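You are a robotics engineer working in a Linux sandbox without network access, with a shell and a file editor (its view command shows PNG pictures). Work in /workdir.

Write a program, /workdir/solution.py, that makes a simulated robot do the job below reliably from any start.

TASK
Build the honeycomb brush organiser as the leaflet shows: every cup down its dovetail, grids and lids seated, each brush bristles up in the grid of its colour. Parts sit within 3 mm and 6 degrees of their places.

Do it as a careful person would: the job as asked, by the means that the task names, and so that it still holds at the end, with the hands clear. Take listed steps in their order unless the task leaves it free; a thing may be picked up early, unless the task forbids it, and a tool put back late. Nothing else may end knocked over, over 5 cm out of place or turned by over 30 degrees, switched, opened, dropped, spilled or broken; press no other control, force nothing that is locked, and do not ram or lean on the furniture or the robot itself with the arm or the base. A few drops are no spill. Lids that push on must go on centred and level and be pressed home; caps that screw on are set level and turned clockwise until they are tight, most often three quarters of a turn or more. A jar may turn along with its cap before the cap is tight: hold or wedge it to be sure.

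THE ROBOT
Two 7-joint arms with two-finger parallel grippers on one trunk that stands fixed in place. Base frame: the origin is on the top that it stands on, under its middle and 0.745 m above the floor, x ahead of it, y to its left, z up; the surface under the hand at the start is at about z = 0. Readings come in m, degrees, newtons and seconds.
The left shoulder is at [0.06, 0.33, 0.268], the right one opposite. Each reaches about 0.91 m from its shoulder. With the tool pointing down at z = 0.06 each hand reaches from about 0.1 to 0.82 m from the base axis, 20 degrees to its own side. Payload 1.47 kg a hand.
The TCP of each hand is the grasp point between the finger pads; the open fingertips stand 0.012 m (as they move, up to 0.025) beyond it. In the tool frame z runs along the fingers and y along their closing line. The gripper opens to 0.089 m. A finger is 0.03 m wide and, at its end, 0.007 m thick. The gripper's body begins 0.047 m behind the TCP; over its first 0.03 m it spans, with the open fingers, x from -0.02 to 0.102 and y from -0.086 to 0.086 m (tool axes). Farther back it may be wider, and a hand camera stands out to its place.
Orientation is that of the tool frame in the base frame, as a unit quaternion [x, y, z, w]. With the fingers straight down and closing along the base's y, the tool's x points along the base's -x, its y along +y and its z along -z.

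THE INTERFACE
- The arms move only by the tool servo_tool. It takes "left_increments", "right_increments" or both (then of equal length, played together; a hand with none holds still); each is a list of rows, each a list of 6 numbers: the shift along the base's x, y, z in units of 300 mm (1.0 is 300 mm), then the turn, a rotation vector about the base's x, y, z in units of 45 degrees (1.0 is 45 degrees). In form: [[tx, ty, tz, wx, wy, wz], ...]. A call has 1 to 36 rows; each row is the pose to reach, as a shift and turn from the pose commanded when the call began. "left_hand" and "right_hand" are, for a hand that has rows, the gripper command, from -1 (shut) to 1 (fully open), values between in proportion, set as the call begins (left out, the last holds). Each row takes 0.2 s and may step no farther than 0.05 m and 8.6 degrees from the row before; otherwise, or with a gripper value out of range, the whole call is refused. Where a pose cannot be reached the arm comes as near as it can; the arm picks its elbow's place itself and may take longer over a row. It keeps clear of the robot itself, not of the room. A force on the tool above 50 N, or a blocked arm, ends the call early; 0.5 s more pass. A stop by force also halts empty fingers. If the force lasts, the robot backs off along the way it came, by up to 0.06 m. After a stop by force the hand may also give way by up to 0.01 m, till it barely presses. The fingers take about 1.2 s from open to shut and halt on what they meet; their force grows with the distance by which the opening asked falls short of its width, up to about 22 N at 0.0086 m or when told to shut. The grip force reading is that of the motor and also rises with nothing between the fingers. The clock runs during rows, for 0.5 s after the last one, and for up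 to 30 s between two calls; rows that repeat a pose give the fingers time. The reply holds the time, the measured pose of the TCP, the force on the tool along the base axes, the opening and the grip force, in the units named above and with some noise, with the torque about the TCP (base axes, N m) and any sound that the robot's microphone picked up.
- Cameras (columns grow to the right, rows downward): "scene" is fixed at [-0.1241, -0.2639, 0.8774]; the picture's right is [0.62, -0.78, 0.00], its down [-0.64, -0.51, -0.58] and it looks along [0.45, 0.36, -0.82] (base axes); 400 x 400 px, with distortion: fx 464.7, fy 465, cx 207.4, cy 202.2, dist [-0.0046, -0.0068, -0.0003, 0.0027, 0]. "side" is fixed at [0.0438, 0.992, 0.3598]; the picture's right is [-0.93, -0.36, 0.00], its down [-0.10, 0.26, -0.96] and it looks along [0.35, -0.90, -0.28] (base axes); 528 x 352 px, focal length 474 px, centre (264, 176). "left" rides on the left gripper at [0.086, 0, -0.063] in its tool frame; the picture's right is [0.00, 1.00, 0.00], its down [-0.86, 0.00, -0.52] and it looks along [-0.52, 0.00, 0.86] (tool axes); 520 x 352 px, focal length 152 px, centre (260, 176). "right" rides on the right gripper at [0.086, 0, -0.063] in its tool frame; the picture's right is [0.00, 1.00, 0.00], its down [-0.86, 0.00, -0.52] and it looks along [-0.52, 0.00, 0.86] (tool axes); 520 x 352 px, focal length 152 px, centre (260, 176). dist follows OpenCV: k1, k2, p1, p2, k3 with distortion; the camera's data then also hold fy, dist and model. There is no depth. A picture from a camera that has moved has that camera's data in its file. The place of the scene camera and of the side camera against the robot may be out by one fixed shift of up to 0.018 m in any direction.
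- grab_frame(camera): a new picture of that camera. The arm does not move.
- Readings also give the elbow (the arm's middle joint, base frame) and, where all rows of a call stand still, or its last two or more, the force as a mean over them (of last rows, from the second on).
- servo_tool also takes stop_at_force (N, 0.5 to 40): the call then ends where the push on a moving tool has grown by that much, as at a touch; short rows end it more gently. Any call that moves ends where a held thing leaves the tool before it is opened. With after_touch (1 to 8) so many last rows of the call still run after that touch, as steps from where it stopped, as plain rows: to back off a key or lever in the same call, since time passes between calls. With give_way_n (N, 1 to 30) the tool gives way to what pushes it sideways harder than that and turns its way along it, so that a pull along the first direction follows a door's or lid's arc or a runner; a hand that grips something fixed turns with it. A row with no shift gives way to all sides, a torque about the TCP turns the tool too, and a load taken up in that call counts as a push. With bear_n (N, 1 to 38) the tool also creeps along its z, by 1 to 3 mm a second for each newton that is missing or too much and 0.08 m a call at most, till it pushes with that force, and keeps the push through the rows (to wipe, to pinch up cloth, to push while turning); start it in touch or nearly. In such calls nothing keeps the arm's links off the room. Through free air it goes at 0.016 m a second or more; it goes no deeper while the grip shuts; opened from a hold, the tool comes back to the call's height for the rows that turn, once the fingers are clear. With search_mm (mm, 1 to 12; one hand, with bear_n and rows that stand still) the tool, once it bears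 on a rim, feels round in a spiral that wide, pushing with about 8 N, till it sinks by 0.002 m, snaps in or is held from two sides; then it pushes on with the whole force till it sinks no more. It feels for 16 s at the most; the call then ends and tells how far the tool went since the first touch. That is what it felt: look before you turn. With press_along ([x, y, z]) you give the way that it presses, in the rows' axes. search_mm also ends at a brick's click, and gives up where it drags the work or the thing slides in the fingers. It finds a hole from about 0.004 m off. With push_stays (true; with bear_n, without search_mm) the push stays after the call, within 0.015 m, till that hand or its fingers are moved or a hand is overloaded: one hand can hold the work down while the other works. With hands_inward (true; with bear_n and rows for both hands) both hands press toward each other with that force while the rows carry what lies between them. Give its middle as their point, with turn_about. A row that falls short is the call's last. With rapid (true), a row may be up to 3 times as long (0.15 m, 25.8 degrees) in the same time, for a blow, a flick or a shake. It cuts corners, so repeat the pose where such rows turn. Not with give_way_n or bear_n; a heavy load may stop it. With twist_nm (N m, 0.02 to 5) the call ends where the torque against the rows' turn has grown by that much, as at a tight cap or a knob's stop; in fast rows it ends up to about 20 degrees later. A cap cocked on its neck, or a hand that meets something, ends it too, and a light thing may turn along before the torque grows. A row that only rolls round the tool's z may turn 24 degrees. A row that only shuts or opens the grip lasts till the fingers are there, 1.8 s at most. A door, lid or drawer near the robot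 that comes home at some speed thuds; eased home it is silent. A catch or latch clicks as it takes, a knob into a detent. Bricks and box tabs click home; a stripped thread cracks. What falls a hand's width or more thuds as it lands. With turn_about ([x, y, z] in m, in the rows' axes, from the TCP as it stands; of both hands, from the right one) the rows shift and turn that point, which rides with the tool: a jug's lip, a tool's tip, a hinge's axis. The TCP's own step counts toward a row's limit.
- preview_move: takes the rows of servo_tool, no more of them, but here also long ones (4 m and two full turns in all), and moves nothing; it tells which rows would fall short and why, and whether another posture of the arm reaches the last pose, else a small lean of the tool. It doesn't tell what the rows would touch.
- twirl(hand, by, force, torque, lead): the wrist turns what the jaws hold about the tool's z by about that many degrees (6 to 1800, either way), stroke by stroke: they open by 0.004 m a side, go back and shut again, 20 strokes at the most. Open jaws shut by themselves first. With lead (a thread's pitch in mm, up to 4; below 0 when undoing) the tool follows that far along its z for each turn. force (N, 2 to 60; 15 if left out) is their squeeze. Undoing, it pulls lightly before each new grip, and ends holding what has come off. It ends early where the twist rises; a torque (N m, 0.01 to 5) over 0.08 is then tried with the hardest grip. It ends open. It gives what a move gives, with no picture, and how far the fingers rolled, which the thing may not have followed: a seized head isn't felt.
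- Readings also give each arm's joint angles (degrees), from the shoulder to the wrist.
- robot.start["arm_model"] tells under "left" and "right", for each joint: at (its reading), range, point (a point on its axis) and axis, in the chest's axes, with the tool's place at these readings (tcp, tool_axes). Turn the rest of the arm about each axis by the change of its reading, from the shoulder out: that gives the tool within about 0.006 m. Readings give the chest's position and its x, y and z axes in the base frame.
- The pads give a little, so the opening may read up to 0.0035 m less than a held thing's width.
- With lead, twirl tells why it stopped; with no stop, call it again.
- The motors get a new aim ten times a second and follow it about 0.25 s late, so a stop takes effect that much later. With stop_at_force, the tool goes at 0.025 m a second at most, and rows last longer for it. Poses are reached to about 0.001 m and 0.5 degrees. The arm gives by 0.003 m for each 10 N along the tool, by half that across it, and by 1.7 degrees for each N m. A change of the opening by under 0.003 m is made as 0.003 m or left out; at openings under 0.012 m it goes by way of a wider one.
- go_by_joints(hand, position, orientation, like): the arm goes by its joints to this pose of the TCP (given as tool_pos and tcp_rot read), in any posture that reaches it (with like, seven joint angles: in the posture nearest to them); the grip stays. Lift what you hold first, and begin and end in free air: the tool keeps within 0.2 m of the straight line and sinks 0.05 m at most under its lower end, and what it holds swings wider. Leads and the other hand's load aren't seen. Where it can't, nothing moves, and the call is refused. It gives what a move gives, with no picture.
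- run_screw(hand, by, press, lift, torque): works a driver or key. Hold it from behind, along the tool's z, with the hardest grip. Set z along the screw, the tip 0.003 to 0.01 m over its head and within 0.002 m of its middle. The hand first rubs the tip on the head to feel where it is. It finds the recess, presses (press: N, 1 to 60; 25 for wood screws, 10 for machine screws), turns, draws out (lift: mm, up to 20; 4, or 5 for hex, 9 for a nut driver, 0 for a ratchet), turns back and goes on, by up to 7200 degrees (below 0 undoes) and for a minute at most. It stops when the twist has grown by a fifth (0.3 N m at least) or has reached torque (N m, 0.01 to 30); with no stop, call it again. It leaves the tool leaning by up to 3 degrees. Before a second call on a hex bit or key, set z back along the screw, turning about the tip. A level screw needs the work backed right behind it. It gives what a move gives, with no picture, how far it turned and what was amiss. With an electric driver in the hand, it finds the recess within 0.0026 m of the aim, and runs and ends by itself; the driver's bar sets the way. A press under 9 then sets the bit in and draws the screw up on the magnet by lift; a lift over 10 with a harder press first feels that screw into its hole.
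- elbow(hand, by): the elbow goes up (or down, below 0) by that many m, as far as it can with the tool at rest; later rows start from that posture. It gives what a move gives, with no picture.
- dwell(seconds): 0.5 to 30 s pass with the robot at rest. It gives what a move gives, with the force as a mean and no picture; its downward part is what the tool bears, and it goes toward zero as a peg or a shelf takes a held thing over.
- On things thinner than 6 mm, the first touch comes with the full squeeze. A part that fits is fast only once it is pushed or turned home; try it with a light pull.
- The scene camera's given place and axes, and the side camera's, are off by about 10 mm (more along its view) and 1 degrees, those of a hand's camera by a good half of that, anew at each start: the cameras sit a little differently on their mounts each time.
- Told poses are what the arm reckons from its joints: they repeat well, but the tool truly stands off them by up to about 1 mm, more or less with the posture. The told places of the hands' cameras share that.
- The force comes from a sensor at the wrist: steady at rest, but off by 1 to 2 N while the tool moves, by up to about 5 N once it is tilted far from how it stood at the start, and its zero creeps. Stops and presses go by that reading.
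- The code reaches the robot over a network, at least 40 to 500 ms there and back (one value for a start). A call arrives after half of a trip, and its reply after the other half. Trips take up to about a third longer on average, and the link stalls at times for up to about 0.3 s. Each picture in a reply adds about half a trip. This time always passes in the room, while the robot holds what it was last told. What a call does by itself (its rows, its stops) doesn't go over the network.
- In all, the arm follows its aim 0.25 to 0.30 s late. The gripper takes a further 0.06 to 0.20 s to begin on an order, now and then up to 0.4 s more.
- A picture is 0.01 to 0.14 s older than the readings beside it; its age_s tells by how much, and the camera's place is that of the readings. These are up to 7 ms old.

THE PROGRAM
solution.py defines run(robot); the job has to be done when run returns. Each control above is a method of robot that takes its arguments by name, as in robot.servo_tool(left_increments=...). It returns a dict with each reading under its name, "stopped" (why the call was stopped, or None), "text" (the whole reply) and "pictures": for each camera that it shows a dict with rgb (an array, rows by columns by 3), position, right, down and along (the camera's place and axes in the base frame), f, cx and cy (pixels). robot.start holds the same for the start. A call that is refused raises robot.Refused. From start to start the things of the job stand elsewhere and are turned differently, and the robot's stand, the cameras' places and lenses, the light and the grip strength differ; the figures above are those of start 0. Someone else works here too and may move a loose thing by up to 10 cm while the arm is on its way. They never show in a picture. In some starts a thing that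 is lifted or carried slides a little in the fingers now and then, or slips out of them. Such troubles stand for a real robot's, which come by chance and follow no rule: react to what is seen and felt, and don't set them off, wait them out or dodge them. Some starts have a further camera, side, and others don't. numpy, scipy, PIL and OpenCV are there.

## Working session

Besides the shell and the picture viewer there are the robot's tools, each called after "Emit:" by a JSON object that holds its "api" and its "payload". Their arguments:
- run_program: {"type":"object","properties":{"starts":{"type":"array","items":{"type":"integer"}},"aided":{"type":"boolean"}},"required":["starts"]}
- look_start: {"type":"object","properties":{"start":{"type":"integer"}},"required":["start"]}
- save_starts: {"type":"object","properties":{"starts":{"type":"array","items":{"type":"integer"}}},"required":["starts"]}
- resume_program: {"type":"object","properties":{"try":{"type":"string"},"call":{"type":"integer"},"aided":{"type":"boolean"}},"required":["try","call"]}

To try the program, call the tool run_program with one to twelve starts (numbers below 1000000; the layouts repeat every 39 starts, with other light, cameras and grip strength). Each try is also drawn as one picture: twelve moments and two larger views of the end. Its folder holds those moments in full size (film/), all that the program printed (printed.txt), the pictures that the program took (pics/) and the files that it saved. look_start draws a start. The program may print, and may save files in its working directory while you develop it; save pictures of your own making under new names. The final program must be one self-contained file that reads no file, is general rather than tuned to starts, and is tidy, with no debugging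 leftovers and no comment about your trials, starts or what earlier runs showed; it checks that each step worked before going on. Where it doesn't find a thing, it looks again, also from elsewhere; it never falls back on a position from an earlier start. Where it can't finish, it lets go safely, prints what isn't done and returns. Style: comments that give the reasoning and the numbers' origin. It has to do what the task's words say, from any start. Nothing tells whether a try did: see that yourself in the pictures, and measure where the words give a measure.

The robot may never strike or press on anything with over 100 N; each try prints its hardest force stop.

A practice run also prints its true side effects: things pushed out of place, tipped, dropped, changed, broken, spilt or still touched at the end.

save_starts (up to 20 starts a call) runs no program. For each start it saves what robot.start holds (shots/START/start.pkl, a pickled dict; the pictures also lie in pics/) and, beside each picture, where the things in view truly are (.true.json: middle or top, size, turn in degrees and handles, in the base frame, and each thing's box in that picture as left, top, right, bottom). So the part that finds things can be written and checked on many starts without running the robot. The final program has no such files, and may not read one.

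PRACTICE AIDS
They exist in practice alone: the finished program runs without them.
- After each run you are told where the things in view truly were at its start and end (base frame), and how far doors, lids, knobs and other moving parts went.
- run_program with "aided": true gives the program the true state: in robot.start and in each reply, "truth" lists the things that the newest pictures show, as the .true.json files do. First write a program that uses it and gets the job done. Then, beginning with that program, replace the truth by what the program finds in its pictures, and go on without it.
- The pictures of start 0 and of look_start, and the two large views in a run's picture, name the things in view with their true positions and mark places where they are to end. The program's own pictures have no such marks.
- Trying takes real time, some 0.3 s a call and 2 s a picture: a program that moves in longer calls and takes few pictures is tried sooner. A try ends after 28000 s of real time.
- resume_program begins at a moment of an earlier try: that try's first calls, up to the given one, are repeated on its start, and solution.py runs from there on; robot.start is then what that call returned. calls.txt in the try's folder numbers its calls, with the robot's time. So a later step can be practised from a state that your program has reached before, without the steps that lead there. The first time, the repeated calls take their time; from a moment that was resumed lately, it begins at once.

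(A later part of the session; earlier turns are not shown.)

```bash
cd /workdir && cat src/e_finding.py src/f_world.py
```

```text
# ----------------------------------------------------------------------------
# Finding the stand, and on it the true place of a hand's camera.
# ----------------------------------------------------------------------------
STAND = SHAPES["stand"]
HUB_MARKS = STAND.marks[STAND.marks[:, 2] > HUB_TOP - 1e-4]
SIXTH_TURNS = [rotation((0, 0, yaw)) for yaw in range(0, 60, 10)]
# The support of a true fit lies between 0.45 and 0.9. That of a false one is about 0.25, and up to 0.5 as a search's best.
REFUTED, PLAUSIBLE, FOUND = 0.35, 0.4, 0.55


def like_turn(place, model, period=60):
    """Of a symmetric thing's equal poses, the one turned most like the model."""
    turn = bearing(place[:3, :3].T @ model[:3, 0])
    return place @ spin(z=turn - wrap(turn, period))


def find_stand(views, middle, radius, others=(), slack=(8, 8, 8, 1, 1, 8)):
    """The stand within radius of middle, or None. By default it may seem sunk or aslant, as it
    does to a camera that is not yet calibrated."""
    places = lattice((-radius, -radius, 0), (radius, radius, 0), 0.0025) + (*middle[:2], 0)
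    scores, turns = search(lambda view, turn: HUB_MARKS, SIXTH_TURNS, places, views, 1.0)
    fits = [refine(STAND, pose(places[k], SIXTH_TURNS[turns[k]]), views, others, slack, WIDE + NARROW)
            for k in peaks(scores, places, 0.015, 2 + int(radius / 0.02))]
    return max((fit for fit in fits if fit.support > FOUND and fit.seen > 30), key=lambda fit: fit.support, default=None)


def find_moved(shape, place, views, others):
    """The stand with what is built on it, within 0.12 m and 60 degrees of place; or None."""
    places = lattice((-0.12, -0.12, 0), (0.12, 0.12, 0), 0.003) + place[:3, 3]
    turns = [rotation((0, 0, yaw)) @ place[:3, :3] for yaw in range(-60, 61, 5)]
    marks = shape.edges(UP)
    marks = marks[(marks[:, 2] > 0.05) & (np.abs(marks[:, 5]) < 0.1) & ~shape.hides(UP, marks[:, :3])]     # the rims
    scores, best = search(lambda view, turn: marks[::len(marks) // 200 + 1], turns, places, views, 1.0)
    fits = [refine(shape, pose(places[k], turns[best[k]]), views, others, ON_TABLE) for k in peaks(scores, places, 0.015, 6)]
    return max((fit for fit in fits if fit.support > FOUND - 0.1), key=lambda fit: fit.support, default=None)


def calibrate(arm, sightings, stand, stand_slack):
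    """Find how the camera sits on its mount from (view, the stand's pose by that view alone).

    Gives the fit of the stand, which may shift and turn on the table by about stand_slack.
    """
    slack = np.array([6, 6, 12, 0.7, 0.7, 0.7, stand_slack, stand_slack, stand_slack])   # the mounts' stated scatter
    corners = np.array([(*corner, z) for corner in hexagon(FLAT)[::2] for z in (PLATE_TOP, HUB_TOP)])
    seen = [apply(inverse(view.camera) @ like_turn(place, stand), corners) for view, place in sightings]
    views = [view for view, _ in sightings]

    def moved(x):
        return stand @ nudge((x[6], x[7], 0, 0, 0, x[8]))

    def misfit(x):
        gaps = [apply(view.told @ nudge(x), points) - apply(moved(x), corners) for view, points in zip(views, seen)]
        return np.concatenate([np.ravel(gaps) / 0.002, x / slack])

    # First make the single sightings agree, which brings the edges within reach; then fit the edges.
    rough = optimize.least_squares(misfit, np.zeros(9), loss="soft_l1").x
    for spans in (WIDE, NARROW):
        arm.camera_error = nudge(rough)
        terms = [(view, view.visible_edges(STAND, moved(rough)),
                  lambda x, told=view.told: inverse(told @ nudge(rough + x)) @ moved(rough + x)) for view in views]
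        rough = rough + adjust(terms, slack, spans)
    arm.camera_error = nudge(rough)
    return judge(STAND, moved(rough), views)


# ----------------------------------------------------------------------------
# Finding the other things.
# ----------------------------------------------------------------------------
def nearest(views, point, most, within=0.42):
    """The views that have point in the picture from close by."""
    ranked = sorted(views, key=lambda view: -view.nearness(point))
    return [view for view in ranked if np.linalg.norm(view.camera[:3, 3] - point) < within
            and view.colour_votes(point, "white")][:most]


def find_leaflet(views):
    """The leaflet leans back by 30 degrees on an easel, somewhere along the back of the table."""
    shape, places = SHAPES["leaflet"], lattice((0.42, 0.0, 0), (0.6, 0.44, 0), 0.004)
    turns = [rotation((0, 0, yaw)) @ rotation((0, 30, 0)) for yaw in range(-14, 15, 2)]
    scores, best = search(lambda view, turn: shape.marks[::2], turns, places, views)
    k = scores.argmax()
    fit = refine(shape, pose(places[k], turns[best[k]]), views, slack=(3, 3, 1, 0.3, 0.5, 1), pivot=np.eye(4))
    return fit if fit.support > 0.35 else None      # its thin lines bear less than a body's edges


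def attitudes(tilts, step, rolls):
    """Turns that tilt a thing's axis by each of tilts, toward all sides, step degrees apart."""
    return [rotation((0, 0, side)) @ rotation((0, tilt, 0)) @ rotation((0, 0, roll)) for tilt in tilts
            for side in np.linspace(0, 360, max(1, round(360 * np.sin(np.radians(tilt)) / step)), endpoint=False)
            for roll in rolls]


def ways_to_rest(kind, fallen):
    """How a cup or cover may lie: the height of a point on its axis, the heights above the table at
    which that point may be, the part's turns, and colours that have to show near that point."""
    paint = SHAPES[kind].paint
    standing = attitudes((0, 14), 14, range(0, 60, 10))     # one foot on the board's edge tilts a part
    if kind in CUPS:
        height = CUP_HEIGHT[kind]
        if fallen:
            ball = UP * height / 2 + 0.015 * np.vstack([np.eye(3), -np.eye(3)])
            turns = attitudes((30, 45, 60, 75, 90), 10, (0, 30))
            return height / 2, np.arange(0.026, 0.058, 0.004), turns, {COLOUR[kind]: ball}
        return height, height + np.array([0.001, BOARD_TOP - 0.001, PLATE_TOP]), standing, paint
    if fallen:
        turns = attitudes((0, 15, 30, 50, 70, 90), 16, range(0, 60, 15))
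        return LID_TOP, np.arange(0.012, 0.125, 0.004), turns, {"warm": [UP * 0.019], COLOUR[kind]: 0.4 * paint[COLOUR[kind]]}
    return LID_TOP, np.arange(0.012, 0.025, 0.004), standing, paint


def colour_share(views, points, colour):
    """How much of points (places by points by 3) has the colour, over the views that show them."""
    agree, total = 0.0, 0.05
    for view in views:
        votes, near = view.colour_votes(points, colour), view.nearness(points[:, 0])
        agree, total = agree + (votes > 0).mean(axis=1) * near, total + (votes != 0).mean(axis=1) * near
    return agree / total


def likeness(kind, place, views, others):
    """How well the worst of a part's colours shows where it should; 1 if none of it is in sight."""
    shares = []
    for colour, points in SHAPES[kind].paint.items():
        points = apply(place, points)
        votes = np.concatenate([view.colour_votes(points, colour)[view.shows(points, others)] for view in views])
        shares.append(((votes > 0).sum() + 0.5) / ((votes != 0).sum() + 0.5))
    return min(shares)


def fitting_shape(kind):
    """Loose cups are fitted without their rail, whose side is judged afterwards."""
    return PLAIN_CUPS.get(kind, SHAPES[kind])


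def guesses(kind, fallen, views, low, high, is_taken, most):
    """Rough poses at which the pictures suggest a cup or cover of this kind, the likeliest first."""
    shape, (anchor, heights, turns, paint) = fitting_shape(kind), ways_to_rest(kind, fallen)
    step = 0.004 if fallen and kind in CUPS else 0.003
    cells = {}
    for height in heights:
        places = lattice((*low, height), (*high, height), step)
        for colour, points in paint.items():
            places = places[colour_share(views, places[:, None] + points - UP * anchor, colour) > 0.45]
        for place in places[~is_taken(places)]:
            cells.setdefault(tuple(place // 0.07), []).append(place)
    found = []
    # Which edges are in sight, and where an outline runs, is worked out once for each cell of places.
    for places in map(np.array, cells.values()):
        middle = places.mean(axis=0)

        def marks_for(view, turn):
            eye = turn.T @ (view.camera[:3, 3] - middle) + UP * anchor
            marks = shape.edges(eye)
            marks = marks[np.abs(marks[:, 2] - anchor) < (0.03 if kind in CUPS and not fallen else 0.07)]
            return marks[~shape.hides(eye, marks[:, :3])] - (0, 0, anchor, 0, 0, 0, 0)

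        scores, best = search(marks_for, turns, places, nearest(views, middle, 4))
        found += [(scores[k], *places[k], best[k]) for k in peaks(scores, places, 0.012, 3)]
    found = np.array(found).reshape(-1, 5)
    return [pose(found[k, 1:4], turns[int(found[k, 4])]) @ shift(z=-anchor)
            for k in peaks(found[:, 0], found[:, 1:4], 0.012, most)]


def brush_guesses(kind, fallen, views, low, high, is_taken, most):
    """The same for a brush: a straight rod of the handle's colour that runs into a ferrule."""
    anchor, colour = 0.085, COLOUR[kind]
    axes = np.array([turn[:, 2] for turn in attitudes(range(0, 101, 5) if fallen else [0], 5, [0])])
    found = [np.zeros((0, 7))]
    for height in np.arange(0.005, 0.13, 0.003) if fallen else [anchor + BOARD_TOP]:
        places = lattice((*low, height), (*high, height), 0.003 if fallen else 0.002)
        places = places[colour_share(views, places[:, None], colour) > (0.6 if fallen else 0.4)]
        places = places[~is_taken(places)]
        above_table = axes[np.minimum(height - axes[:, 2] * anchor, height + axes[:, 2] * 0.07) > -0.002]
        for some in np.array_split(places, len(places) * len(above_table) // 30000 + 1):
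            rods = np.hstack([np.repeat(some, len(above_table), axis=0), np.tile(above_table, (len(some), 1))])
            for along, shade in ((-0.02, colour), (0.018, colour), (np.mean(FERRULE) - anchor, "warm")):
                rods = rods[colour_share(views, (rods[:, :3] + along * rods[:, 3:])[:, None], shade) > 0.4]
            score, total = np.zeros(len(rods)), np.full(len(rods), 2.0)
            for view in views if len(rods) else ():
                aside = np.cross(rods[:, 3:], rods[:, :3] - view.camera[:3, 3])
                aside *= HANDLE / np.linalg.norm(aside, axis=1, keepdims=True)
                marks = np.stack([np.column_stack([along * rods[:, 3:] + side * aside, rods[:, 3:], np.ones(len(rods))])
                                  for along in np.linspace(-0.03, 0.05, 8) for side in (-1, 1)], axis=1)
                agreement, weight = sweep(view, marks, rods[:, :3], 1.0)
                score, total = score + agreement * view.nearness(rods[:, :3]), total + weight * view.nearness(rods[:, :3])
            found.append(np.column_stack([score / total, rods]))
    found = np.vstack(found)
    return [pose(found[k, 1:4], turn_onto(UP, found[k, 4:])) @ shift(z=-anchor)
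            for k in peaks(found[:, 0], found[:, 1:4], 0.012, most)]


def either_end(kind, place):
    """A cup's pose, and that of one that takes up the same room with foot and mouth exchanged."""
    return place, place @ shift(z=CUP_HEIGHT[kind]) @ spin(x=180)


def look_alikes(kind, place):
    """Poses that a rough search cannot tell from place."""
    if kind in CUPS:
        return [end @ spin(z=roll) for end in either_end(kind, place) for roll in range(0, 60, 15 if lies(place) else 60)]
    return [place, place @ spin(z=60)] if "grid" in kind else [place]


def best_fit(kind, place, views, others):
    """The best of the look-alikes; a toppled cup more likely leans mouth up, which settles a near tie."""
    shape = fitting_shape(kind)
    views = nearest(views, apply(place, shape.middle), 6)
    fits = [refine(shape, alike, views, others) for alike in look_alikes(kind, place)]
    fit = max(fits, key=lambda fit: fit.support + 0.02 * fit.pose[2, 2])
    fit = refine(shape, fit.pose, views, others, spans=NARROW)
    fit.likeness = likeness(kind, fit.pose, views, others) if views else 0
    return fit


def rail_votes(kind, place, view, others):
    """For each of a cup's six sides, how much the picture speaks for the rail being there.

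    Edges that a rail would show count for it where they are found, and against it where not.
    """
    votes = []
    for side in range(0, 360, 60):
        trial = place @ spin(z=side)
        fit = judge(RAIL_ALONE, trial, [view], [(PLAIN_CUPS[kind], place), *others])
        votes.append((fit.support - REFUTED) * fit.seen)
    return np.array(votes)


def mouth_vote(kind, place, view, others):
    """The same for the cup's mouth being where its pose says. A mouth has 0.2 to 0.75 of its rim's
    brightness, while a foot is as bright in its middle as at its edge."""
    rings = np.vstack([polygon(MOUTH / 2, 6), polygon((MOUTH + FLAT) / 2, 6)])
    points = apply(place, [(*point, CUP_HEIGHT[kind] + 0.0005) for point in rings])
    shown, tones = view.shows(points, others).reshape(2, 6), view.tones_at(points).mean(axis=1).reshape(2, 6)
    if shown.sum(axis=1).min() < 4 or angle_between(view.camera[:3, 3] - points[0], place[:3, 2]) > 72:
        return 0.0
    middle, rim = (np.median(ring[seen]) ** 2 for ring, seen in zip(tones, shown))
    return np.clip(50 * (0.77 - middle / rim), -12, 12) * np.sqrt(view.nearness(points[0]))


# ----------------------------------------------------------------------------
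# A part in the fingers: it can shift along the pads and pivot between them.
# ----------------------------------------------------------------------------
def fit_held(shape, view, tool, roll):
    """Fit a cup or cover that was taken with the tool at this pose in its frame. Tells also whether it has slid.

    A knob lets its cover turn by roll degrees or so.
    """
    expected, pads = view.tool @ inverse(tool), tool @ shift(z=0.015)
    fit = refine(shape, expected, [view], (), (1.7, 0.7, 0.7, 0.7, 1.5, roll), WIDE, pads)
    # First as far as it may slide by its weight, then as far as a knock may turn it.
    for drops, pivots in (((0, 0.005, 0.01, 0.015), (-12, 0, 12)), ((0, 0.008), range(-100, 101, 10))):
        starts = [lifted(expected @ pads @ nudge((along, 0, 0, 0, pivot, 0)) @ inverse(pads), -drop)
                  for along, drop, pivot in itertools.product((-5, 0, 5), drops, pivots)]
        slid = max((refine(shape, start, [view], (), (2, 0.7, 2, 0.7, 5, roll), WIDE + NARROW, pads) for start in starts),
                   key=lambda fit: fit.support)
        log("  free", "%.2f > %.2f %d" % (fit.support, slid.support, slid.seen), diff(inverse(view.tool) @ expected @ pads, inverse(view.tool) @ slid.pose @ pads)) #DEV
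        if max(fit.support, slid.support) > PLAUSIBLE:
            break
    return (slid, True) if slid.support > max(fit.support + 0.1, PLAUSIBLE) else (fit, False)


def tones_along(view, place, heights, aside=0.0):
    """The picture's tones at these heights of a rod, or that far beside it."""
    across = unit(np.cross(place[:3, 2], view.camera[:3, 3] - place[:3, 3]))
    return view.tones_at(apply(place, np.outer(heights, UP)) + aside * across)


def ferrule_shift(view, place):
    """By how much a held brush's ferrule begins higher than its pose says: where the colour turns warm."""
    heights = FERRULE[0] + np.arange(-0.035, 0.015, 0.00025)
    red, _, blue = sum(tones_along(view, place, heights, aside) for aside in (-0.0025, 0, 0.0025)).T
    seen = heights[20 + np.convolve((red - blue) / (red + blue), np.repeat([1, -1], 20), "valid").argmax()]
    eye = apply(inverse(place), view.camera[:3, 3])
    return seen + (eye[2] - seen) * HANDLE / np.hypot(*eye[:2]) - FERRULE[0]    # that edge is on the rod's near side


def tip_shift(view, place):
    """The same for the handle's end; or None if it does not stand out from all that is round it."""
    heights = np.arange(0.08, -0.05, -0.00025)
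    tones = [tones_along(view, place, heights, aside) for aside in (0, -0.0065, 0.0065)]
    core, left, right = np.linalg.norm(tones - np.median(tones[0][heights > 0.05], axis=0), axis=2)
    # Against the handle's own tone, its shading stays under 30, a grid of its colour under 65, the table near 120.
    first = np.argmax((core > 32) & (heights < 0.05))
    contrast = core[first:first + 20].max()
    if not first or contrast < 65:
        return None
    end = first - 8 + np.argmax(core[first - 8:] > contrast / 2)
    if min(np.median(side[end - 32:end]) for side in (left, right)) < 65:
        return None
    return heights[end] + 0.0005    # a rounded end, seen aslant, looks half a millimetre longer


def fit_held_brush(shape, view, tool):
    """A held brush slides and pivots in a plane with the camera, where its outline shows neither.
    The ferrule's edge tells the one and the tip the other. Gives the pose and tip_shift."""
    pivot = pose(UP * 0.122, tool[:3, :3])
    place = refine(shape, view.tool @ inverse(tool), [view], (), (0.01, 1, 0.01, 1, 0.01, 1), WIDE, pivot).pose
    slide = ferrule_shift(view, place)
    if abs(slide) > 0.002:      # below that, the height at which it was taken is the surer
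        place = place @ shift(z=slide)
    tip, eye = tip_shift(view, place), view.camera[:3, 3]
    log("  brush slide %.1f tip" % (slide * 1000), tip and round(tip * 1000, 1)) #DEV
    if tip is not None:
        sight = unit(apply(place, UP * tip) - eye)
        place = max((place @ pivot @ spin(y=angle) @ inverse(pivot) for angle in np.arange(-25, 25, 0.1)),
                    key=lambda turned_so: unit(turned_so[:3, 3] - eye) @ sight)
    return place, tip


# ----------------------------------------------------------------------------
# What is where.
# ----------------------------------------------------------------------------
DEBUG = False #DEV
def log(*a): print("%.0f" % getattr(globals().get("DEV"), "t", 0), *a) #DEV
def diff(a, b): return "d(%.1f %.1f %.1f|%.1f %.1f %.1f)" % (*((b[:3, 3] - a[:3, 3]) * 1000), *rotvec_of(b[:3, :3] @ a[:3, :3].T)) #DEV
def truly(thing): return DEV.truly(thing) if hasattr(globals().get("DEV"), "f") else "" #DEV
def show(a): return "(%.3f %.3f %.3f y%.0f t%.0f)" % (*a[:3, 3], yaw_of(a), tilt_of(a)) #DEV
KIT = {"black brush": 3, "purple brush": 3, "tall": 2, "low": 2, "medium": 2, "purple grid": 1, "black grid": 1, "lid": 4}
SURE = 10       # votes: a rail or a mouth in full view earns about that much from one picture
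TABLE = (0.08, -0.46), (0.6, 0.82)      # the part of the table that the hands can work on


class Thing:
    def __init__(self, kind, place, shape=None):
        self.kind, self.pose, self.shape = kind, place, shape or SHAPES[kind]
        self.votes = np.zeros((2, 6))   # of a cup: for either end as its mouth, and each side as its rail's
        self.rested = []                # the poses in which it has been put down
        self.slot = None                # once it is built in

    @property
    def middle(self):
        return apply(self.pose, self.shape.middle)

    def fills(self, points):
        """Which points lie in the room that it takes up."""
        x, y, z = apply(inverse(self.pose), points).T
        if self.kind == "leaflet":
            return (x > -0.005) & (np.abs(y) < 0.22)
        radius = 0.012 if self.kind in BRUSHES else 0.032
        return (np.hypot(x, y) < radius) & (z > -0.003) & (z < 2 * self.shape.middle[2] + 0.002)

    @property
    def skin(self):
        return apply(self.pose, self.shape.skin)

    @property
    def in_doubt(self):
        return self.kind in CUPS and self.votes.flat[1:].max() > -SURE

    def weigh(self, views, others):
        """Add what the views say about a cup's mouth and rail, and give it the likeliest of its twelve poses."""
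        ends = either_end(self.kind, self.pose)
        for view in views:
            self.votes += [rail_votes(self.kind, end, view, others) + mouth_vote(self.kind, end, view, others) for end in ends]
        end, side = divmod(self.votes.argmax(), 6)
        self.pose = ends[end] @ spin(z=60 * side)
        # No pose is ever ruled out by more than a few good pictures can make up for.
        votes = np.maximum(self.votes - self.votes.max(), -3 * SURE)
        self.votes = np.array([np.roll(votes[end], -side), np.roll(votes[1 - end], side)])


class World:
    def __init__(self):
        self.things = []
        self.stand = self.rack = None
        self.bare = np.zeros((0, 3))    # points of the table that neither a board nor the cloth covers

    def add(self, kind, place, shape=None):
        self.things.append(Thing(kind, place, shape))
        return self.things[-1]

    def of_kind(self, *kinds):
        return [thing for thing in self.things if thing.kind in kinds]

    def loose(self, *kinds):
        return [thing for thing in self.of_kind(*(kinds or KIT)) if not thing.slot]

    def built(self):
        return [thing for thing in self.things if thing.slot]

    def bodies(self, *but):
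        return [(thing.shape, thing.pose) for thing in self.things if thing not in but]

    def missing(self, kind):
        return KIT[kind] - len(self.of_kind(kind))

    def is_taken(self, points):
        return np.any([thing.fills(points) for thing in self.things if thing.kind != "rack"], axis=0)

    def seek(self, views, may_lie, low=TABLE[0], high=TABLE[1]):
        """Look in the views for all parts that are missing: first standing, then, for the kinds in may_lie, fallen."""
        known, fits = list(self.things), {kind: [] for kind in KIT}
        # A weak fit is taken only once no fallen part explains the pictures better.
        for (fallen, enough), kind in itertools.product(((False, FOUND), (True, PLAUSIBLE + 0.02)), KIT):
            guess = brush_guesses if kind in BRUSHES else guesses
            if self.missing(kind) and (kind in may_lie or not fallen):
                fits[kind] += [best_fit(kind, place, views, self.bodies())
                               for place in guess(kind, fallen, views, low, high, self.is_taken, 3 + 2 * self.missing(kind))]
            if DEBUG: print(kind,fallen,' | '.join('%.2f %.2f %d'%(f.support,f.likeness,f.seen) for f in fits[kind])) #DEV
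            for fit in sorted(fits[kind], key=lambda fit: -fit.support * np.sqrt(fit.likeness)):
                middle = apply(fit.pose, SHAPES[kind].middle)
                if (self.missing(kind) and fit.support > enough - 0.08 * (kind in BRUSHES) and fit.likeness > 0.45
                        and fit.seen > 25 and not self.is_taken(middle[None])[0]):
                    self.add(kind, fit.pose)
            self.place_rack()
        # Now that it is known what hides what, fit them once more.
        for thing in self.of_kind(*KIT):
            if thing not in known:
                near, others = nearest(views, thing.middle, 6), self.bodies(thing)
                thing.pose = refine(fitting_shape(thing.kind), thing.pose, near, others, spans=NARROW).pose
                if thing.kind in CUPS:
                    thing.weigh(near, others)

    def review(self, views):
        """Forget the loose parts that the views should show but do not."""
        for thing in self.loose():
            near = nearest(views, thing.middle, 4, 0.33)
            fit = refine(fitting_shape(thing.kind), thing.pose, near, self.bodies(thing), spans=NARROW)
            if fit.seen > 40 and fit.support < REFUTED:
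                self.things.remove(thing)

    def track_stand(self, views, search_round=False):
        """Follow the stand and all that is built on it. Tells whether the views bear it out.

        Cups swivel in their dovetails by up to 7 degrees, so the hub alone counts where enough of it shows.
        """
        built, stand = self.built(), self.stand
        whole = Compound([(thing.shape, inverse(stand.pose) @ thing.pose) for thing in built])

        def move_to(place):
            change = (like_turn(place, stand.pose) if len(built) == 1 else place) @ inverse(stand.pose)
            for thing in built:
                thing.pose = change @ thing.pose

        if search_round:
            fit = find_moved(whole, stand.pose, views, self.bodies(*built))
            if not fit:
                return False
            move_to(fit.pose)
        hub = refine(STAND, stand.pose, views, self.bodies(stand), (2, 2, 0.01, 0.01, 0.01, 2))
        log("hub %.2f %d" % (hub.support, hub.seen), diff(stand.pose, hub.pose)) #DEV
        if hub.seen > 50 and hub.support > FOUND:
            move_to(hub.pose)
            return True
        fit = refine(whole, stand.pose, views, self.bodies(*built), (2, 2, 0.01, 0.01, 0.01, 0.01))
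        log("whole %.2f %d" % (fit.support, fit.seen), diff(stand.pose, fit.pose)) #DEV
        if fit.seen < 40:       # too little of it shows to tell
            return True
        if fit.support > PLAUSIBLE and gap_between(fit.pose, stand.pose)[0] > 0.0015:    # more than the cups' play explains
            move_to(fit.pose)
        return fit.support > REFUTED

    def note_bare_table(self, views):
        places = lattice((*TABLE[0], 0), (*TABLE[1], 0), 0.01)
        self.bare = places[colour_share(views, places[:, None], "white") > 0.7]

    def free_spots(self, *but):
        """Spots of bare table, 40 mm all round and in easy reach, those with the most room for the hand first."""
        counts = spatial.cKDTree(self.bare).query_ball_point(self.bare, 0.04, return_length=True)
        x, y, _ = self.bare.T
        spots = self.bare[(counts >= 0.9 * np.pi * 4 ** 2) & (np.abs(x - 0.33) < 0.15) & (np.hypot(x - 0.06, np.abs(y) - 0.33) > 0.25)]
        cloud = np.vstack([thing.skin for thing in self.things if thing not in but])
        room = spatial.cKDTree(cloud[:, :2]).query(spots[:, :2])[0]
        scores = (room > 0.055) * (np.minimum(room, 0.09) + 0.15 - 0.15 * np.linalg.norm(spots - self.stand.pose[:3, 3], axis=1))
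        return spots[peaks(scores, spots, 0.06, 6)]

    def place_rack(self):
        """The rack is a block that stands 20 mm out round the brushes' feet."""
        feet = [thing.pose[:2, 3] for thing in self.of_kind(*BRUSHES) if thing.slot is None and tilt_of(thing.pose) < 10]
        if len(feet) >= 5:
            middle, size, yaw = cv2.minAreaRect(np.float32(feet))
            x, y = np.array(size) / 2 + 0.021
            self.rack = self.rack or self.add("rack", None, SHAPES["lid"])
            self.rack.pose = upright((*middle, 0), yaw)
            self.rack.shape = prism_shape(rectangle(-x, x, -y, y), 0, RACK_TOP, 0.005)
```

```bash
cd /workdir && cat src/g_planner.py
```

```text
# ----------------------------------------------------------------------------
# Ways to hold a part.
# ----------------------------------------------------------------------------
RELEASE = 0.006     # the jaws open by this much to let go


class Grasp:
    """The tool's pose in a part's frame, and the width that the jaws hold.

    spare is the room on each side as they come down, stand_off the way back along the fingers
    until they are clear of the part, and cost how much less the grasp is liked than the best.
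    A grasp across corners lets the part turn: it will do to set a part up, but not to fit it.
    """

    def __init__(self, tool, width, spare, stand_off, cost, firm=True):
        self.tool, self.width, self.stand_off, self.cost, self.firm = tool, width, stand_off, cost, firm
        self.opening = width + 2 * spare


def fingertips_at(place, side, pitch, width, across=0.0, beyond=0.0):
    """The tool with the middle of its fingertips at place, then shifted along its own x and z."""
    return hand_pose(place, side, pitch) @ shift(across, 0, beyond - fingertip(width))


def cup_grasps(kind):
    """From outside at the rim. The slanting ones, and those across corners, are for a cup that has fallen;
    one that lies in a tight place is taken round its middle."""
    pitches = (0, 15, -15, 30, -30, 45, -45, 60, -60, 90, -90, 120, -120, 135, -135)
    for side, pitch, depth in itertools.product(range(0, 360, 30), pitches, (0.022, 0.011)):
        corners = side % 60 == 0
        if abs(pitch) < 30 and corners or abs(pitch) > 30 and depth < 0.02:
            continue
        width = 2 * FLAT / (np.cos(np.pi / 6) if corners else 1)
        height = np.interp(abs(pitch), (60, 120), (CUP_HEIGHT[kind] - depth, depth))
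        # A finger is as wide as a flat, so on the flats beside the rail it has to keep 4 mm back from the hub.
        back = heading(side) * 0.004 * np.sign(heading(side)[0].round(1)) * (not corners)
        tool = fingertips_at(UP * height - back, side, pitch, width, beyond=0.012 * abs(heading(pitch)[1]))
        # With the camera on the rail's side, one picture shows both the rail and its slot.
        cost = abs(pitch) / 90 + 2 * corners + 0.3 * (depth < 0.02) + 0.3 * (heading(side)[0] < 0.5)
        yield Grasp(tool, width, 0.007, depth + 0.014 + 0.03 * abs(heading(pitch)[1]), cost, not corners)


def cover_grasps(kind):
    """By the knob, the pads 2 mm above the plate; one that lies on its back, by the plate's edges."""
    for side in range(0, 360, 30):
        width = 2 * KNOB_RADIUS[kind]
        for pitch in (0, 15, -15):
            height = LID_TOP + 0.002 + 0.015 * abs(heading(pitch)[1])
            yield Grasp(fingertips_at(UP * height, side, pitch, width), width, 0.008, 0.03, abs(pitch) / 30)
        width = 2 * FLAT / (np.cos(np.pi / 6) if side % 60 == 0 else 1)
        for pitch in (75, -75, 90, -90, 105, -105, 120, -120):
            yield Grasp(fingertips_at(UP * 0.008, side, pitch, width, beyond=0.006), width, 0.008, 0.045, 2)


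def brush_grasps(kind):
    """By the ferrule, with a corner of the slanting pads: they pass under the bristles, and
    the camera, level with the grip, sees the whole handle and the hole that it is to enter."""
    width = FERRULE_WIDTH
    # Pitch, the corner's height, how far it reaches past the axis, and cost. The third way clears a grid's
    # knob, and the fourth the table beside a brush that lies.
    ways = (-35, 0.118, 0.008, 0), (-45, 0.122, 0.008, 0.3), (-32, 0.125, 0.006, 0.7), (-60, 0.125, 0.004, 1.5)
    for side, (pitch, height, past, cost) in itertools.product(range(0, 360, 15), ways):
        tool = fingertips_at(UP * height - heading(side) * past, side, pitch, width, across=0.015)
        yield Grasp(tool, width, 0.007, 0.04, cost)


def box_distance(points, boxes):
    outside = np.maximum(np.maximum(boxes[:, 0] - points[:, None], points[:, None] - boxes[:, 1]), 0)
    return np.sqrt((outside * outside).sum(axis=2).min(initial=1))


def clears_part(grasp, kind):
    """Whether the hand, opened a little, is clear of the very part that it is to hold."""
    return box_distance(apply(inverse(grasp.tool), SHAPES[kind].skin), hand_boxes(grasp.width + RELEASE)) > 0.0005


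GRASPS = {kind: [grasp for grasp in make(kind) if clears_part(grasp, kind)]
          for kinds, make in ((CUPS, cup_grasps), (COVERS, cover_grasps), (BRUSHES, brush_grasps)) for kind in kinds}


# ----------------------------------------------------------------------------
# Planning: which arm, which grasp, which posture and which way.
# ----------------------------------------------------------------------------
LINK_RADIUS = 0.055
STEEPEST = 66       # degrees by which the tool may lean: beyond that the hand's body meets the table
MAST = np.linspace((0, 0, 0), (0, 0, 0.6), 16)      # the scene camera's, between the shoulders
MAST_BRACKET = prism_shape(rectangle(-0.1, 0.105, -0.045, 0.045), 0, 0.125)


def lowest(tool, gap, load=()):
    """The height of the lowest point of the hand and of its load (points in the tool frame)."""
    boxes = hand_boxes(gap)
    own = (boxes.mean(axis=1) @ tool[2, :3] - (boxes[:, 1] - boxes[:, 0]) / 2 @ np.abs(tool[2, :3])).min()
    return tool[2, 3] + (np.reshape(load, (-1, 3)) @ tool[2, :3]).min(initial=own)


def load_of(thing, grasp):
    return apply(inverse(grasp.tool), thing.shape.skin[::3]) if thing else np.zeros((0, 3))


def lean_of(tool):
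    return 180 - tilt_of(tool)


def detours(arm, goal, joints):
    """Postures that may serve as stops between the arm's present one and joints."""
    for (tool, near), rise in itertools.product(((arm.tool, arm.joints), (goal, joints)), (0.05, 0.11)):
        yield arm.solve(lifted(tool, rise), near)
    for share in (0, 0.25, 0.5, 0.75, 1):
        posture = arm.joints + (joints - arm.joints) * share
        for lean, turn in itertools.product((0, -12, -30), (0, 25, -25, 50, -50)):
            yield posture + (turn, lean, 0, 0, 0, 0, 0)
        for lean, bend in ((-10, 115), (-25, 135), (-35, 120)):     # drawn in, the tool pointing down
            yield np.array([posture[0], lean, 0, bend, 0, 180 - lean - bend, posture[6]])


class Space:
    """The room that some things leave free."""

    def __init__(self, things):
        clouds = [apply(thing.pose, thing.shape.skin) for thing in things]
        self.cloud = np.vstack([MAST_BRACKET.skin, *clouds]).astype(np.float32)
        self.parts = np.vstack([np.zeros((1, 3)), *(c for c, thing in zip(clouds, things) if thing.kind != "leaflet")])
        self.tree = spatial.cKDTree(self.cloud, balanced_tree=False)

    def round_hand(self, tool, gap, most):
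        boxes, points = np.float32(hand_boxes(gap)), apply(np.float32(inverse(tool)), self.cloud)
        boxes[0, 0, 1] = boxes[1, 0, 1]     # nothing else is to come between the jaws either
        near = (points > boxes.min(axis=(0, 1)) - most) & (points < boxes.max(axis=(0, 1)) + most)
        return min(most, box_distance(points[near.all(axis=1)], boxes))

    def round_points(self, points, most):
        return self.tree.query(points, distance_upper_bound=most)[0].min(initial=most)

    def top(self, point, radius):
        """The height of what stands within radius of a plumb line through point."""
        return self.parts[np.hypot(*(self.parts - point).T[:2]) < radius, 2].max(initial=0)


class Station:
    """An arm at a place of work: the tool's pose and the joints there."""

    def __init__(self, arm, tool, joints, cost):
        self.arm, self.tool, self.joints, self.cost = arm, tool, joints, cost

    def check(self, tool):
        """A pose worked out from newer pictures has to be near the one for which there is known to be room."""
        distance, angle = gap_between(tool, self.tool)
        if distance > 0.008 or angle > 8:
            raise Setback("the part or its place has shifted")


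class Planner:
    def __init__(self, world, arms):
        self.world, self.arms = world, arms
        self.refused = []       # stations that the robot turned down
        self.rests = {}
        for arm in arms:
            # At rest an arm points out to its own side, so that its elbow does not lean over the work.
            outward = 72 * np.sign(arm.shoulder[1])
            tool = hand_pose(arm.shoulder * (1, 1, 0) + heading(outward) * 0.47 + UP * 0.3, outward)
            self.rests[arm] = Station(arm, tool, next(arm.postures(tool)), 0)
        self.rest_links = {arm: np.vstack(arm.links(rest.joints)[1:]) for arm, rest in self.rests.items()}

    @property
    def ceiling(self):
        """How high a thing may stand that has not been seen."""
        return BOARD_TOP + (BRUSH_LENGTH if any(map(self.world.missing, BRUSHES)) else CUP_HEIGHT["tall"] + 0.005)

    def other(self, arm):
        return self.arms[1 - self.arms.index(arm)]

    def space(self, *but):
        return Space([thing for thing in self.world.things if thing not in but])

    def body_slack(self, arm, joints, gap, space):
        """By how much a posture is clear of the robot itself, of the room and of the things."""
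        tool, upper, fore = arm.links(joints)
        back, boxes, other = inverse(tool), hand_boxes(gap), self.rest_links[self.other(arm)]
        links = np.vstack([upper[8:], fore])
        x, _, z = np.vstack([links, apply(tool, [(0, 0, -0.15), (0, 0, -0.03), (0.06, 0, -0.07)])]).T + LINK_RADIUS
        return min(box_distance(apply(back, upper), boxes) - 0.068,     # what the robot allows to its own links
                   box_distance(apply(back, other), boxes) - 0.15,      # and to the other arm's
                   box_distance(apply(back, MAST), boxes) - 0.06,
                   spatial.distance.cdist(links, other).min() - 0.19,
                   spatial.distance.cdist(links, MAST).min() - 0.06 - LINK_RADIUS,
                   space.round_points(links, 0.1) - 0.02 - LINK_RADIUS,
                   links[:, 2].min() - 0.03 - LINK_RADIUS,
                   # The wall behind the table is at x = 0.73; from z = 0.5 up, a lamp stands out to x = 0.575.
                   (0.7 - x).min(), np.maximum(0.56 - x, 0.485 - z).min())

    def above(self, tool, gap, space, load=()):
        """The tool raised until hand and load are 25 mm above all that stands near."""
        top = max(self.ceiling, space.top(tool[:3, 3], 0.16))
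        return lifted(tool, max(0, top + 0.025 - lowest(tool, gap, load)))

    def reach(self, arm, poses, gap, space, over=False):
        """A station at the first of the poses, from which the arm reaches the others too."""
        for joints in arm.postures(poses[0], over):
            if any(bad.arm is arm and np.abs(bad.joints - joints).max() < 8 for bad in self.refused):
                continue
            chain = (arm.solve(goal, joints) for goal in poses)
            if all(arm.allows(link) and link[3] > 42 and self.body_slack(arm, link, gap, space) > 0 for link in chain):
                return Station(arm, poses[0], joints, abs(joints[2]) / 80 + max(0, joints[3] - 165) / 15)
        return None

    def station(self, arm, thing, place, grasp, gap, space, over=False):
        """How an arm can take a thing at place, or let go of it there, with its jaws at gap; or None."""
        tool = place @ grasp.tool
        backed = tool @ shift(z=-grasp.stand_off)
        if lowest(tool, grasp.width) < np.clip(apply(place, thing.shape.skin)[:, 2].min(), 0, BOARD_TOP):
            return None
        room = 0.007
        for step in [tool, between(tool, backed, 0.5), backed, lifted(tool, 0.02), lifted(tool, 0.05), lifted(backed, 0.04)]:
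            room = space.round_hand(step, gap, room)
            if room < (0.0004 if arm.held else 0.0012):     # the grip, once measured, is the surer
                return None
        highest = self.above(tool, gap, space, load_of(thing, grasp))
        found = self.reach(arm, [tool, backed, highest, self.above(lifted(backed, 0.04), gap, space)], gap, space, over)
        if found:
            found.cost += (0.007 - room) / 0.006
        return found

    def holds(self, thing, targets=None):
        """The ways (arm, grasp, wrist turned over) to leave a part at one of the targets, or else upright."""
        space = self.space(thing)
        return [(arm, grasp, over) for arm, grasp, over in itertools.product(self.arms, GRASPS[thing.kind], (False, True))
                if lean_of(grasp.tool) < STEEPEST and (not targets or grasp.firm and any(
                    self.station(arm, thing, place, grasp, grasp.width + RELEASE, space, over) for place, _ in targets))]

    def transfer(self, things, targets, busy, firm=True, next_holds=None):
        """The best way to bring one of the things to one of the targets, as (thing, grasp, station to take
        it, target's index, station to leave it); or None. busy is the arm that is not at rest.

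        targets are (pose, cost). If the arm holds the thing already, only the second half is planned.
        The robot does not turn a loaded wrist over, so both stations have it the same way round.
        With next_holds, only targets count at which the thing can be taken again in one of these.
        """
        options = []
        for thing in things:
            held = busy.held is thing
            for grasp, arm in itertools.product([busy.grasp] if held else GRASPS[thing.kind], [busy] if held else self.arms):
                start = thing.pose @ grasp.tool
                usable = (held or lean_of(start) < STEEPEST) and (grasp.firm or not firm)
                for k, (target, cost) in enumerate(targets if usable else ()):
                    end = target @ grasp.tool
                    if lean_of(end) < STEEPEST:
                        # The wrist's roll and the distance stand in for the time that the way takes.
                        rolls = [wrap(bearing(tool[:3, 0]) - bearing(tool[:3, 3] - arm.shoulder)) for tool in (start, end)]
                        cost += (grasp.cost + (lean_of(start) + lean_of(end)) / 120 + 0.7 * (arm is not busy)
                                 + abs(rolls[0] - rolls[1]) / 600 + max(np.abs(rolls)) / 900
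                                 + max(0.5, np.linalg.norm(start[:2, 3] - arm.shoulder[:2])))
                        options += [(cost + 2.4 * over, arm, thing, grasp, k, over)
                                    for over in ([arm.turned_over] if held else (False, True))]
        spaces, stations, found = {}, {}, []

        def station(arm, thing, place, grasp, gap, over):
            key = arm, over, round(gap, 4), np.round((place @ grasp.tool) + 0.0, 4).tobytes()
            if key not in stations:
                space = spaces[thing] = spaces.get(thing) or self.space(thing)
                stations[key] = self.station(arm, thing, place, grasp, gap, space, over)
            return stations[key]

        def leads_on(thing, place):
            return any(lean_of(place @ grasp.tool) < STEEPEST and station(arm, thing, place, grasp, grasp.opening, over)
                       for arm, grasp, over in next_holds)

        for cost, arm, thing, grasp, k, over in sorted(options, key=lambda option: option[0]):
            # Stations only add to the cost, so those that come later can gain little.
            if found and cost > min(found, key=lambda way: way[0])[0] - 0.15 - 0.02 * len(found):
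                break
            start = busy.held is thing or station(arm, thing, thing.pose, grasp, grasp.opening, over)
            end = start and station(arm, thing, targets[k][0], grasp, grasp.width + RELEASE, over)
            if end and (not next_holds or leads_on(thing, targets[k][0])):
                start = end if busy.held is thing else start
                found.append((cost + start.cost + end.cost, thing, grasp, start, k, end))
        return min(found, key=lambda way: way[0])[1:] if found else None

    def viewpoint(self, arm, point, height, back, sides, pitch):
        """The quickest easy station with the camera at height, and back from point toward one of the sides."""
        space, found = self.space(arm.held), []
        for side in sides:
            tool = hand_pose((0, 0, 0), side, pitch)
            tool[:3, 3] = point * np.array([1, 1, 0]) + heading(side) * back + UP * height - tool[:3, :3] @ MOUNT[:3, 3]
            tool = self.above(tool, arm.gap, space, load_of(arm.held, arm.grasp))
            if space.round_hand(tool, arm.gap, 0.03) > 0.02:    # the leaflet stands higher than the hand rises
                found.append(self.reach(arm, [tool], arm.gap, space))
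        found = [at for at in found if at and at.cost < 0.8]
        return min(found, key=lambda at: 3 * at.cost + np.abs(at.joints - arm.joints).max() / 90, default=None)

    def route(self, arm, goal, joints):
        """Postures on the way to goal, such that even swings from one to the next keep clear; or None."""
        space, load = self.space(arm.held), load_of(arm.held, arm.grasp)

        def slack(posture):
            """What is to spare: for the hand, for its load, for the load beside the arm's own foot, and so on."""
            tool, upper, _ = arm.links(posture)
            carried = apply(tool, load)
            return np.array([space.round_hand(tool, arm.gap, 0.02) - 0.02, space.round_points(carried, 0.02) - 0.02,
                             spatial.distance.cdist(carried, np.vstack([upper, MAST])).min(initial=1) - 0.03 - LINK_RADIUS,
                             lowest(tool, arm.gap, load) - self.ceiling - 0.01, self.body_slack(arm, posture, arm.gap, space)])

        def is_clear(a, b):
            count = int(np.abs((b - a) * (1, 1, 1, 1, 0.6, 0.6, 0.3)).max() / 3) + 2    # steps of about 25 mm
            return all(all(slack(a + (b - a) * ((k * 0.618) % 1)) > needed) for k in range(1, count + 1))

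        def legs(a, b):
            """The robot makes a swing as asked only if the tool neither strays far nor sinks on it, nor
            tips a load. It does not find a posture again in which the wrist is straight."""
            tools = np.array([arm.forward(posture)[0] for posture in np.linspace(a, b, 9)])
            places, leans = tools[:, :3, 3], [lean_of(tool) for tool in tools]
            strays = np.linalg.norm(places - np.linspace(places[0], places[-1], 9), axis=1).max()
            tips = arm.held and max(leans) > max(leans[0], leans[-1]) + 5
            if strays < 0.15 and places[:, 2].min() > places[[0, -1], 2].min() - 0.035 and not tips:
                return [b]
            middle = max((a + (b - a) * share for share in (0.5, 0.4, 0.6, 0.3, 0.7)), key=lambda stop: min(abs(stop[5]), 9))
            return legs(a, middle) + legs(middle, b)

        # The way may be as tight as its ends are, so long as the goal itself touches nothing.
        if slack(joints)[:3].min() < -0.018:
            return None
        needed = np.min([np.zeros(5), slack(arm.joints), slack(joints)], axis=0) - 0.004
        if is_clear(arm.joints, joints):
            return legs(arm.joints, joints)
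        stops = [stop for stop in detours(arm, goal, joints) if arm.allows(stop) and abs(stop[5]) > 9 and all(slack(stop) > needed)]
        stops = np.array([arm.joints, joints, *stops])
        # Take the shortest chain of stops, and strike out its first swing that is not clear, until all are.
        lengths = spatial.distance.cdist(stops, stops, "chebyshev") + spatial.distance.cdist(stops, stops) / 2 + 30
        cleared = {}
        while len(cleared) < 600:
            toward = csgraph.dijkstra(lengths, indices=1, return_predecessors=True)[1]
            if toward[0] < 0:
                break
            way, here = [], 0
            while here != 1:
                swing = here, toward[here]
                if swing not in cleared:
                    cleared[swing] = is_clear(*stops[list(swing)])
                if not cleared[swing]:
                    lengths[swing] = lengths[swing[::-1]] = 0
                    break
                way, here = way + legs(*stops[list(swing)]), swing[1]
            else:
                return way
        return None

    def order(self, slots):
        """Put in order slots that may be filled in any: last the easiest to reach with all others filled."""
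        filled, order = {slot: Thing(slot.kind, slot.pose) for slot in slots}, []

        def effort(slot):
            thing, best = filled[slot], np.inf
            space = Space(self.world.built() + self.world.of_kind("leaflet") + [t for t in filled.values() if t is not thing])
            targets = slot.targets()[:1 + (slot.kind in CUPS)]
            for over, (place, cost), arm, grasp in itertools.product((False, True), targets, self.arms, GRASPS[slot.kind]):
                cost += grasp.cost + 0.7 * (arm.name == "right") + 1.2 * over
                if cost < best - 0.3 and grasp.firm and lean_of(place @ grasp.tool) < 50:
                    station = self.station(arm, thing, place, grasp, grasp.width + RELEASE, space, over)
                    best = min(best, cost + station.cost if station else np.inf)
            return best

        while len(filled) > 1:
            # The brushes' colours take turns: in their rack, those of one colour box in one of the other.
            kinds = [slot.kind for slot in filled]
            due = [slot for slot in filled if slot.kind not in BRUSHES or 2 * kinds.count(slot.kind) >= len(kinds)]
            order.insert(0, min(due, key=effort))
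            del filled[order[0]]
        return [*filled, *order]
```

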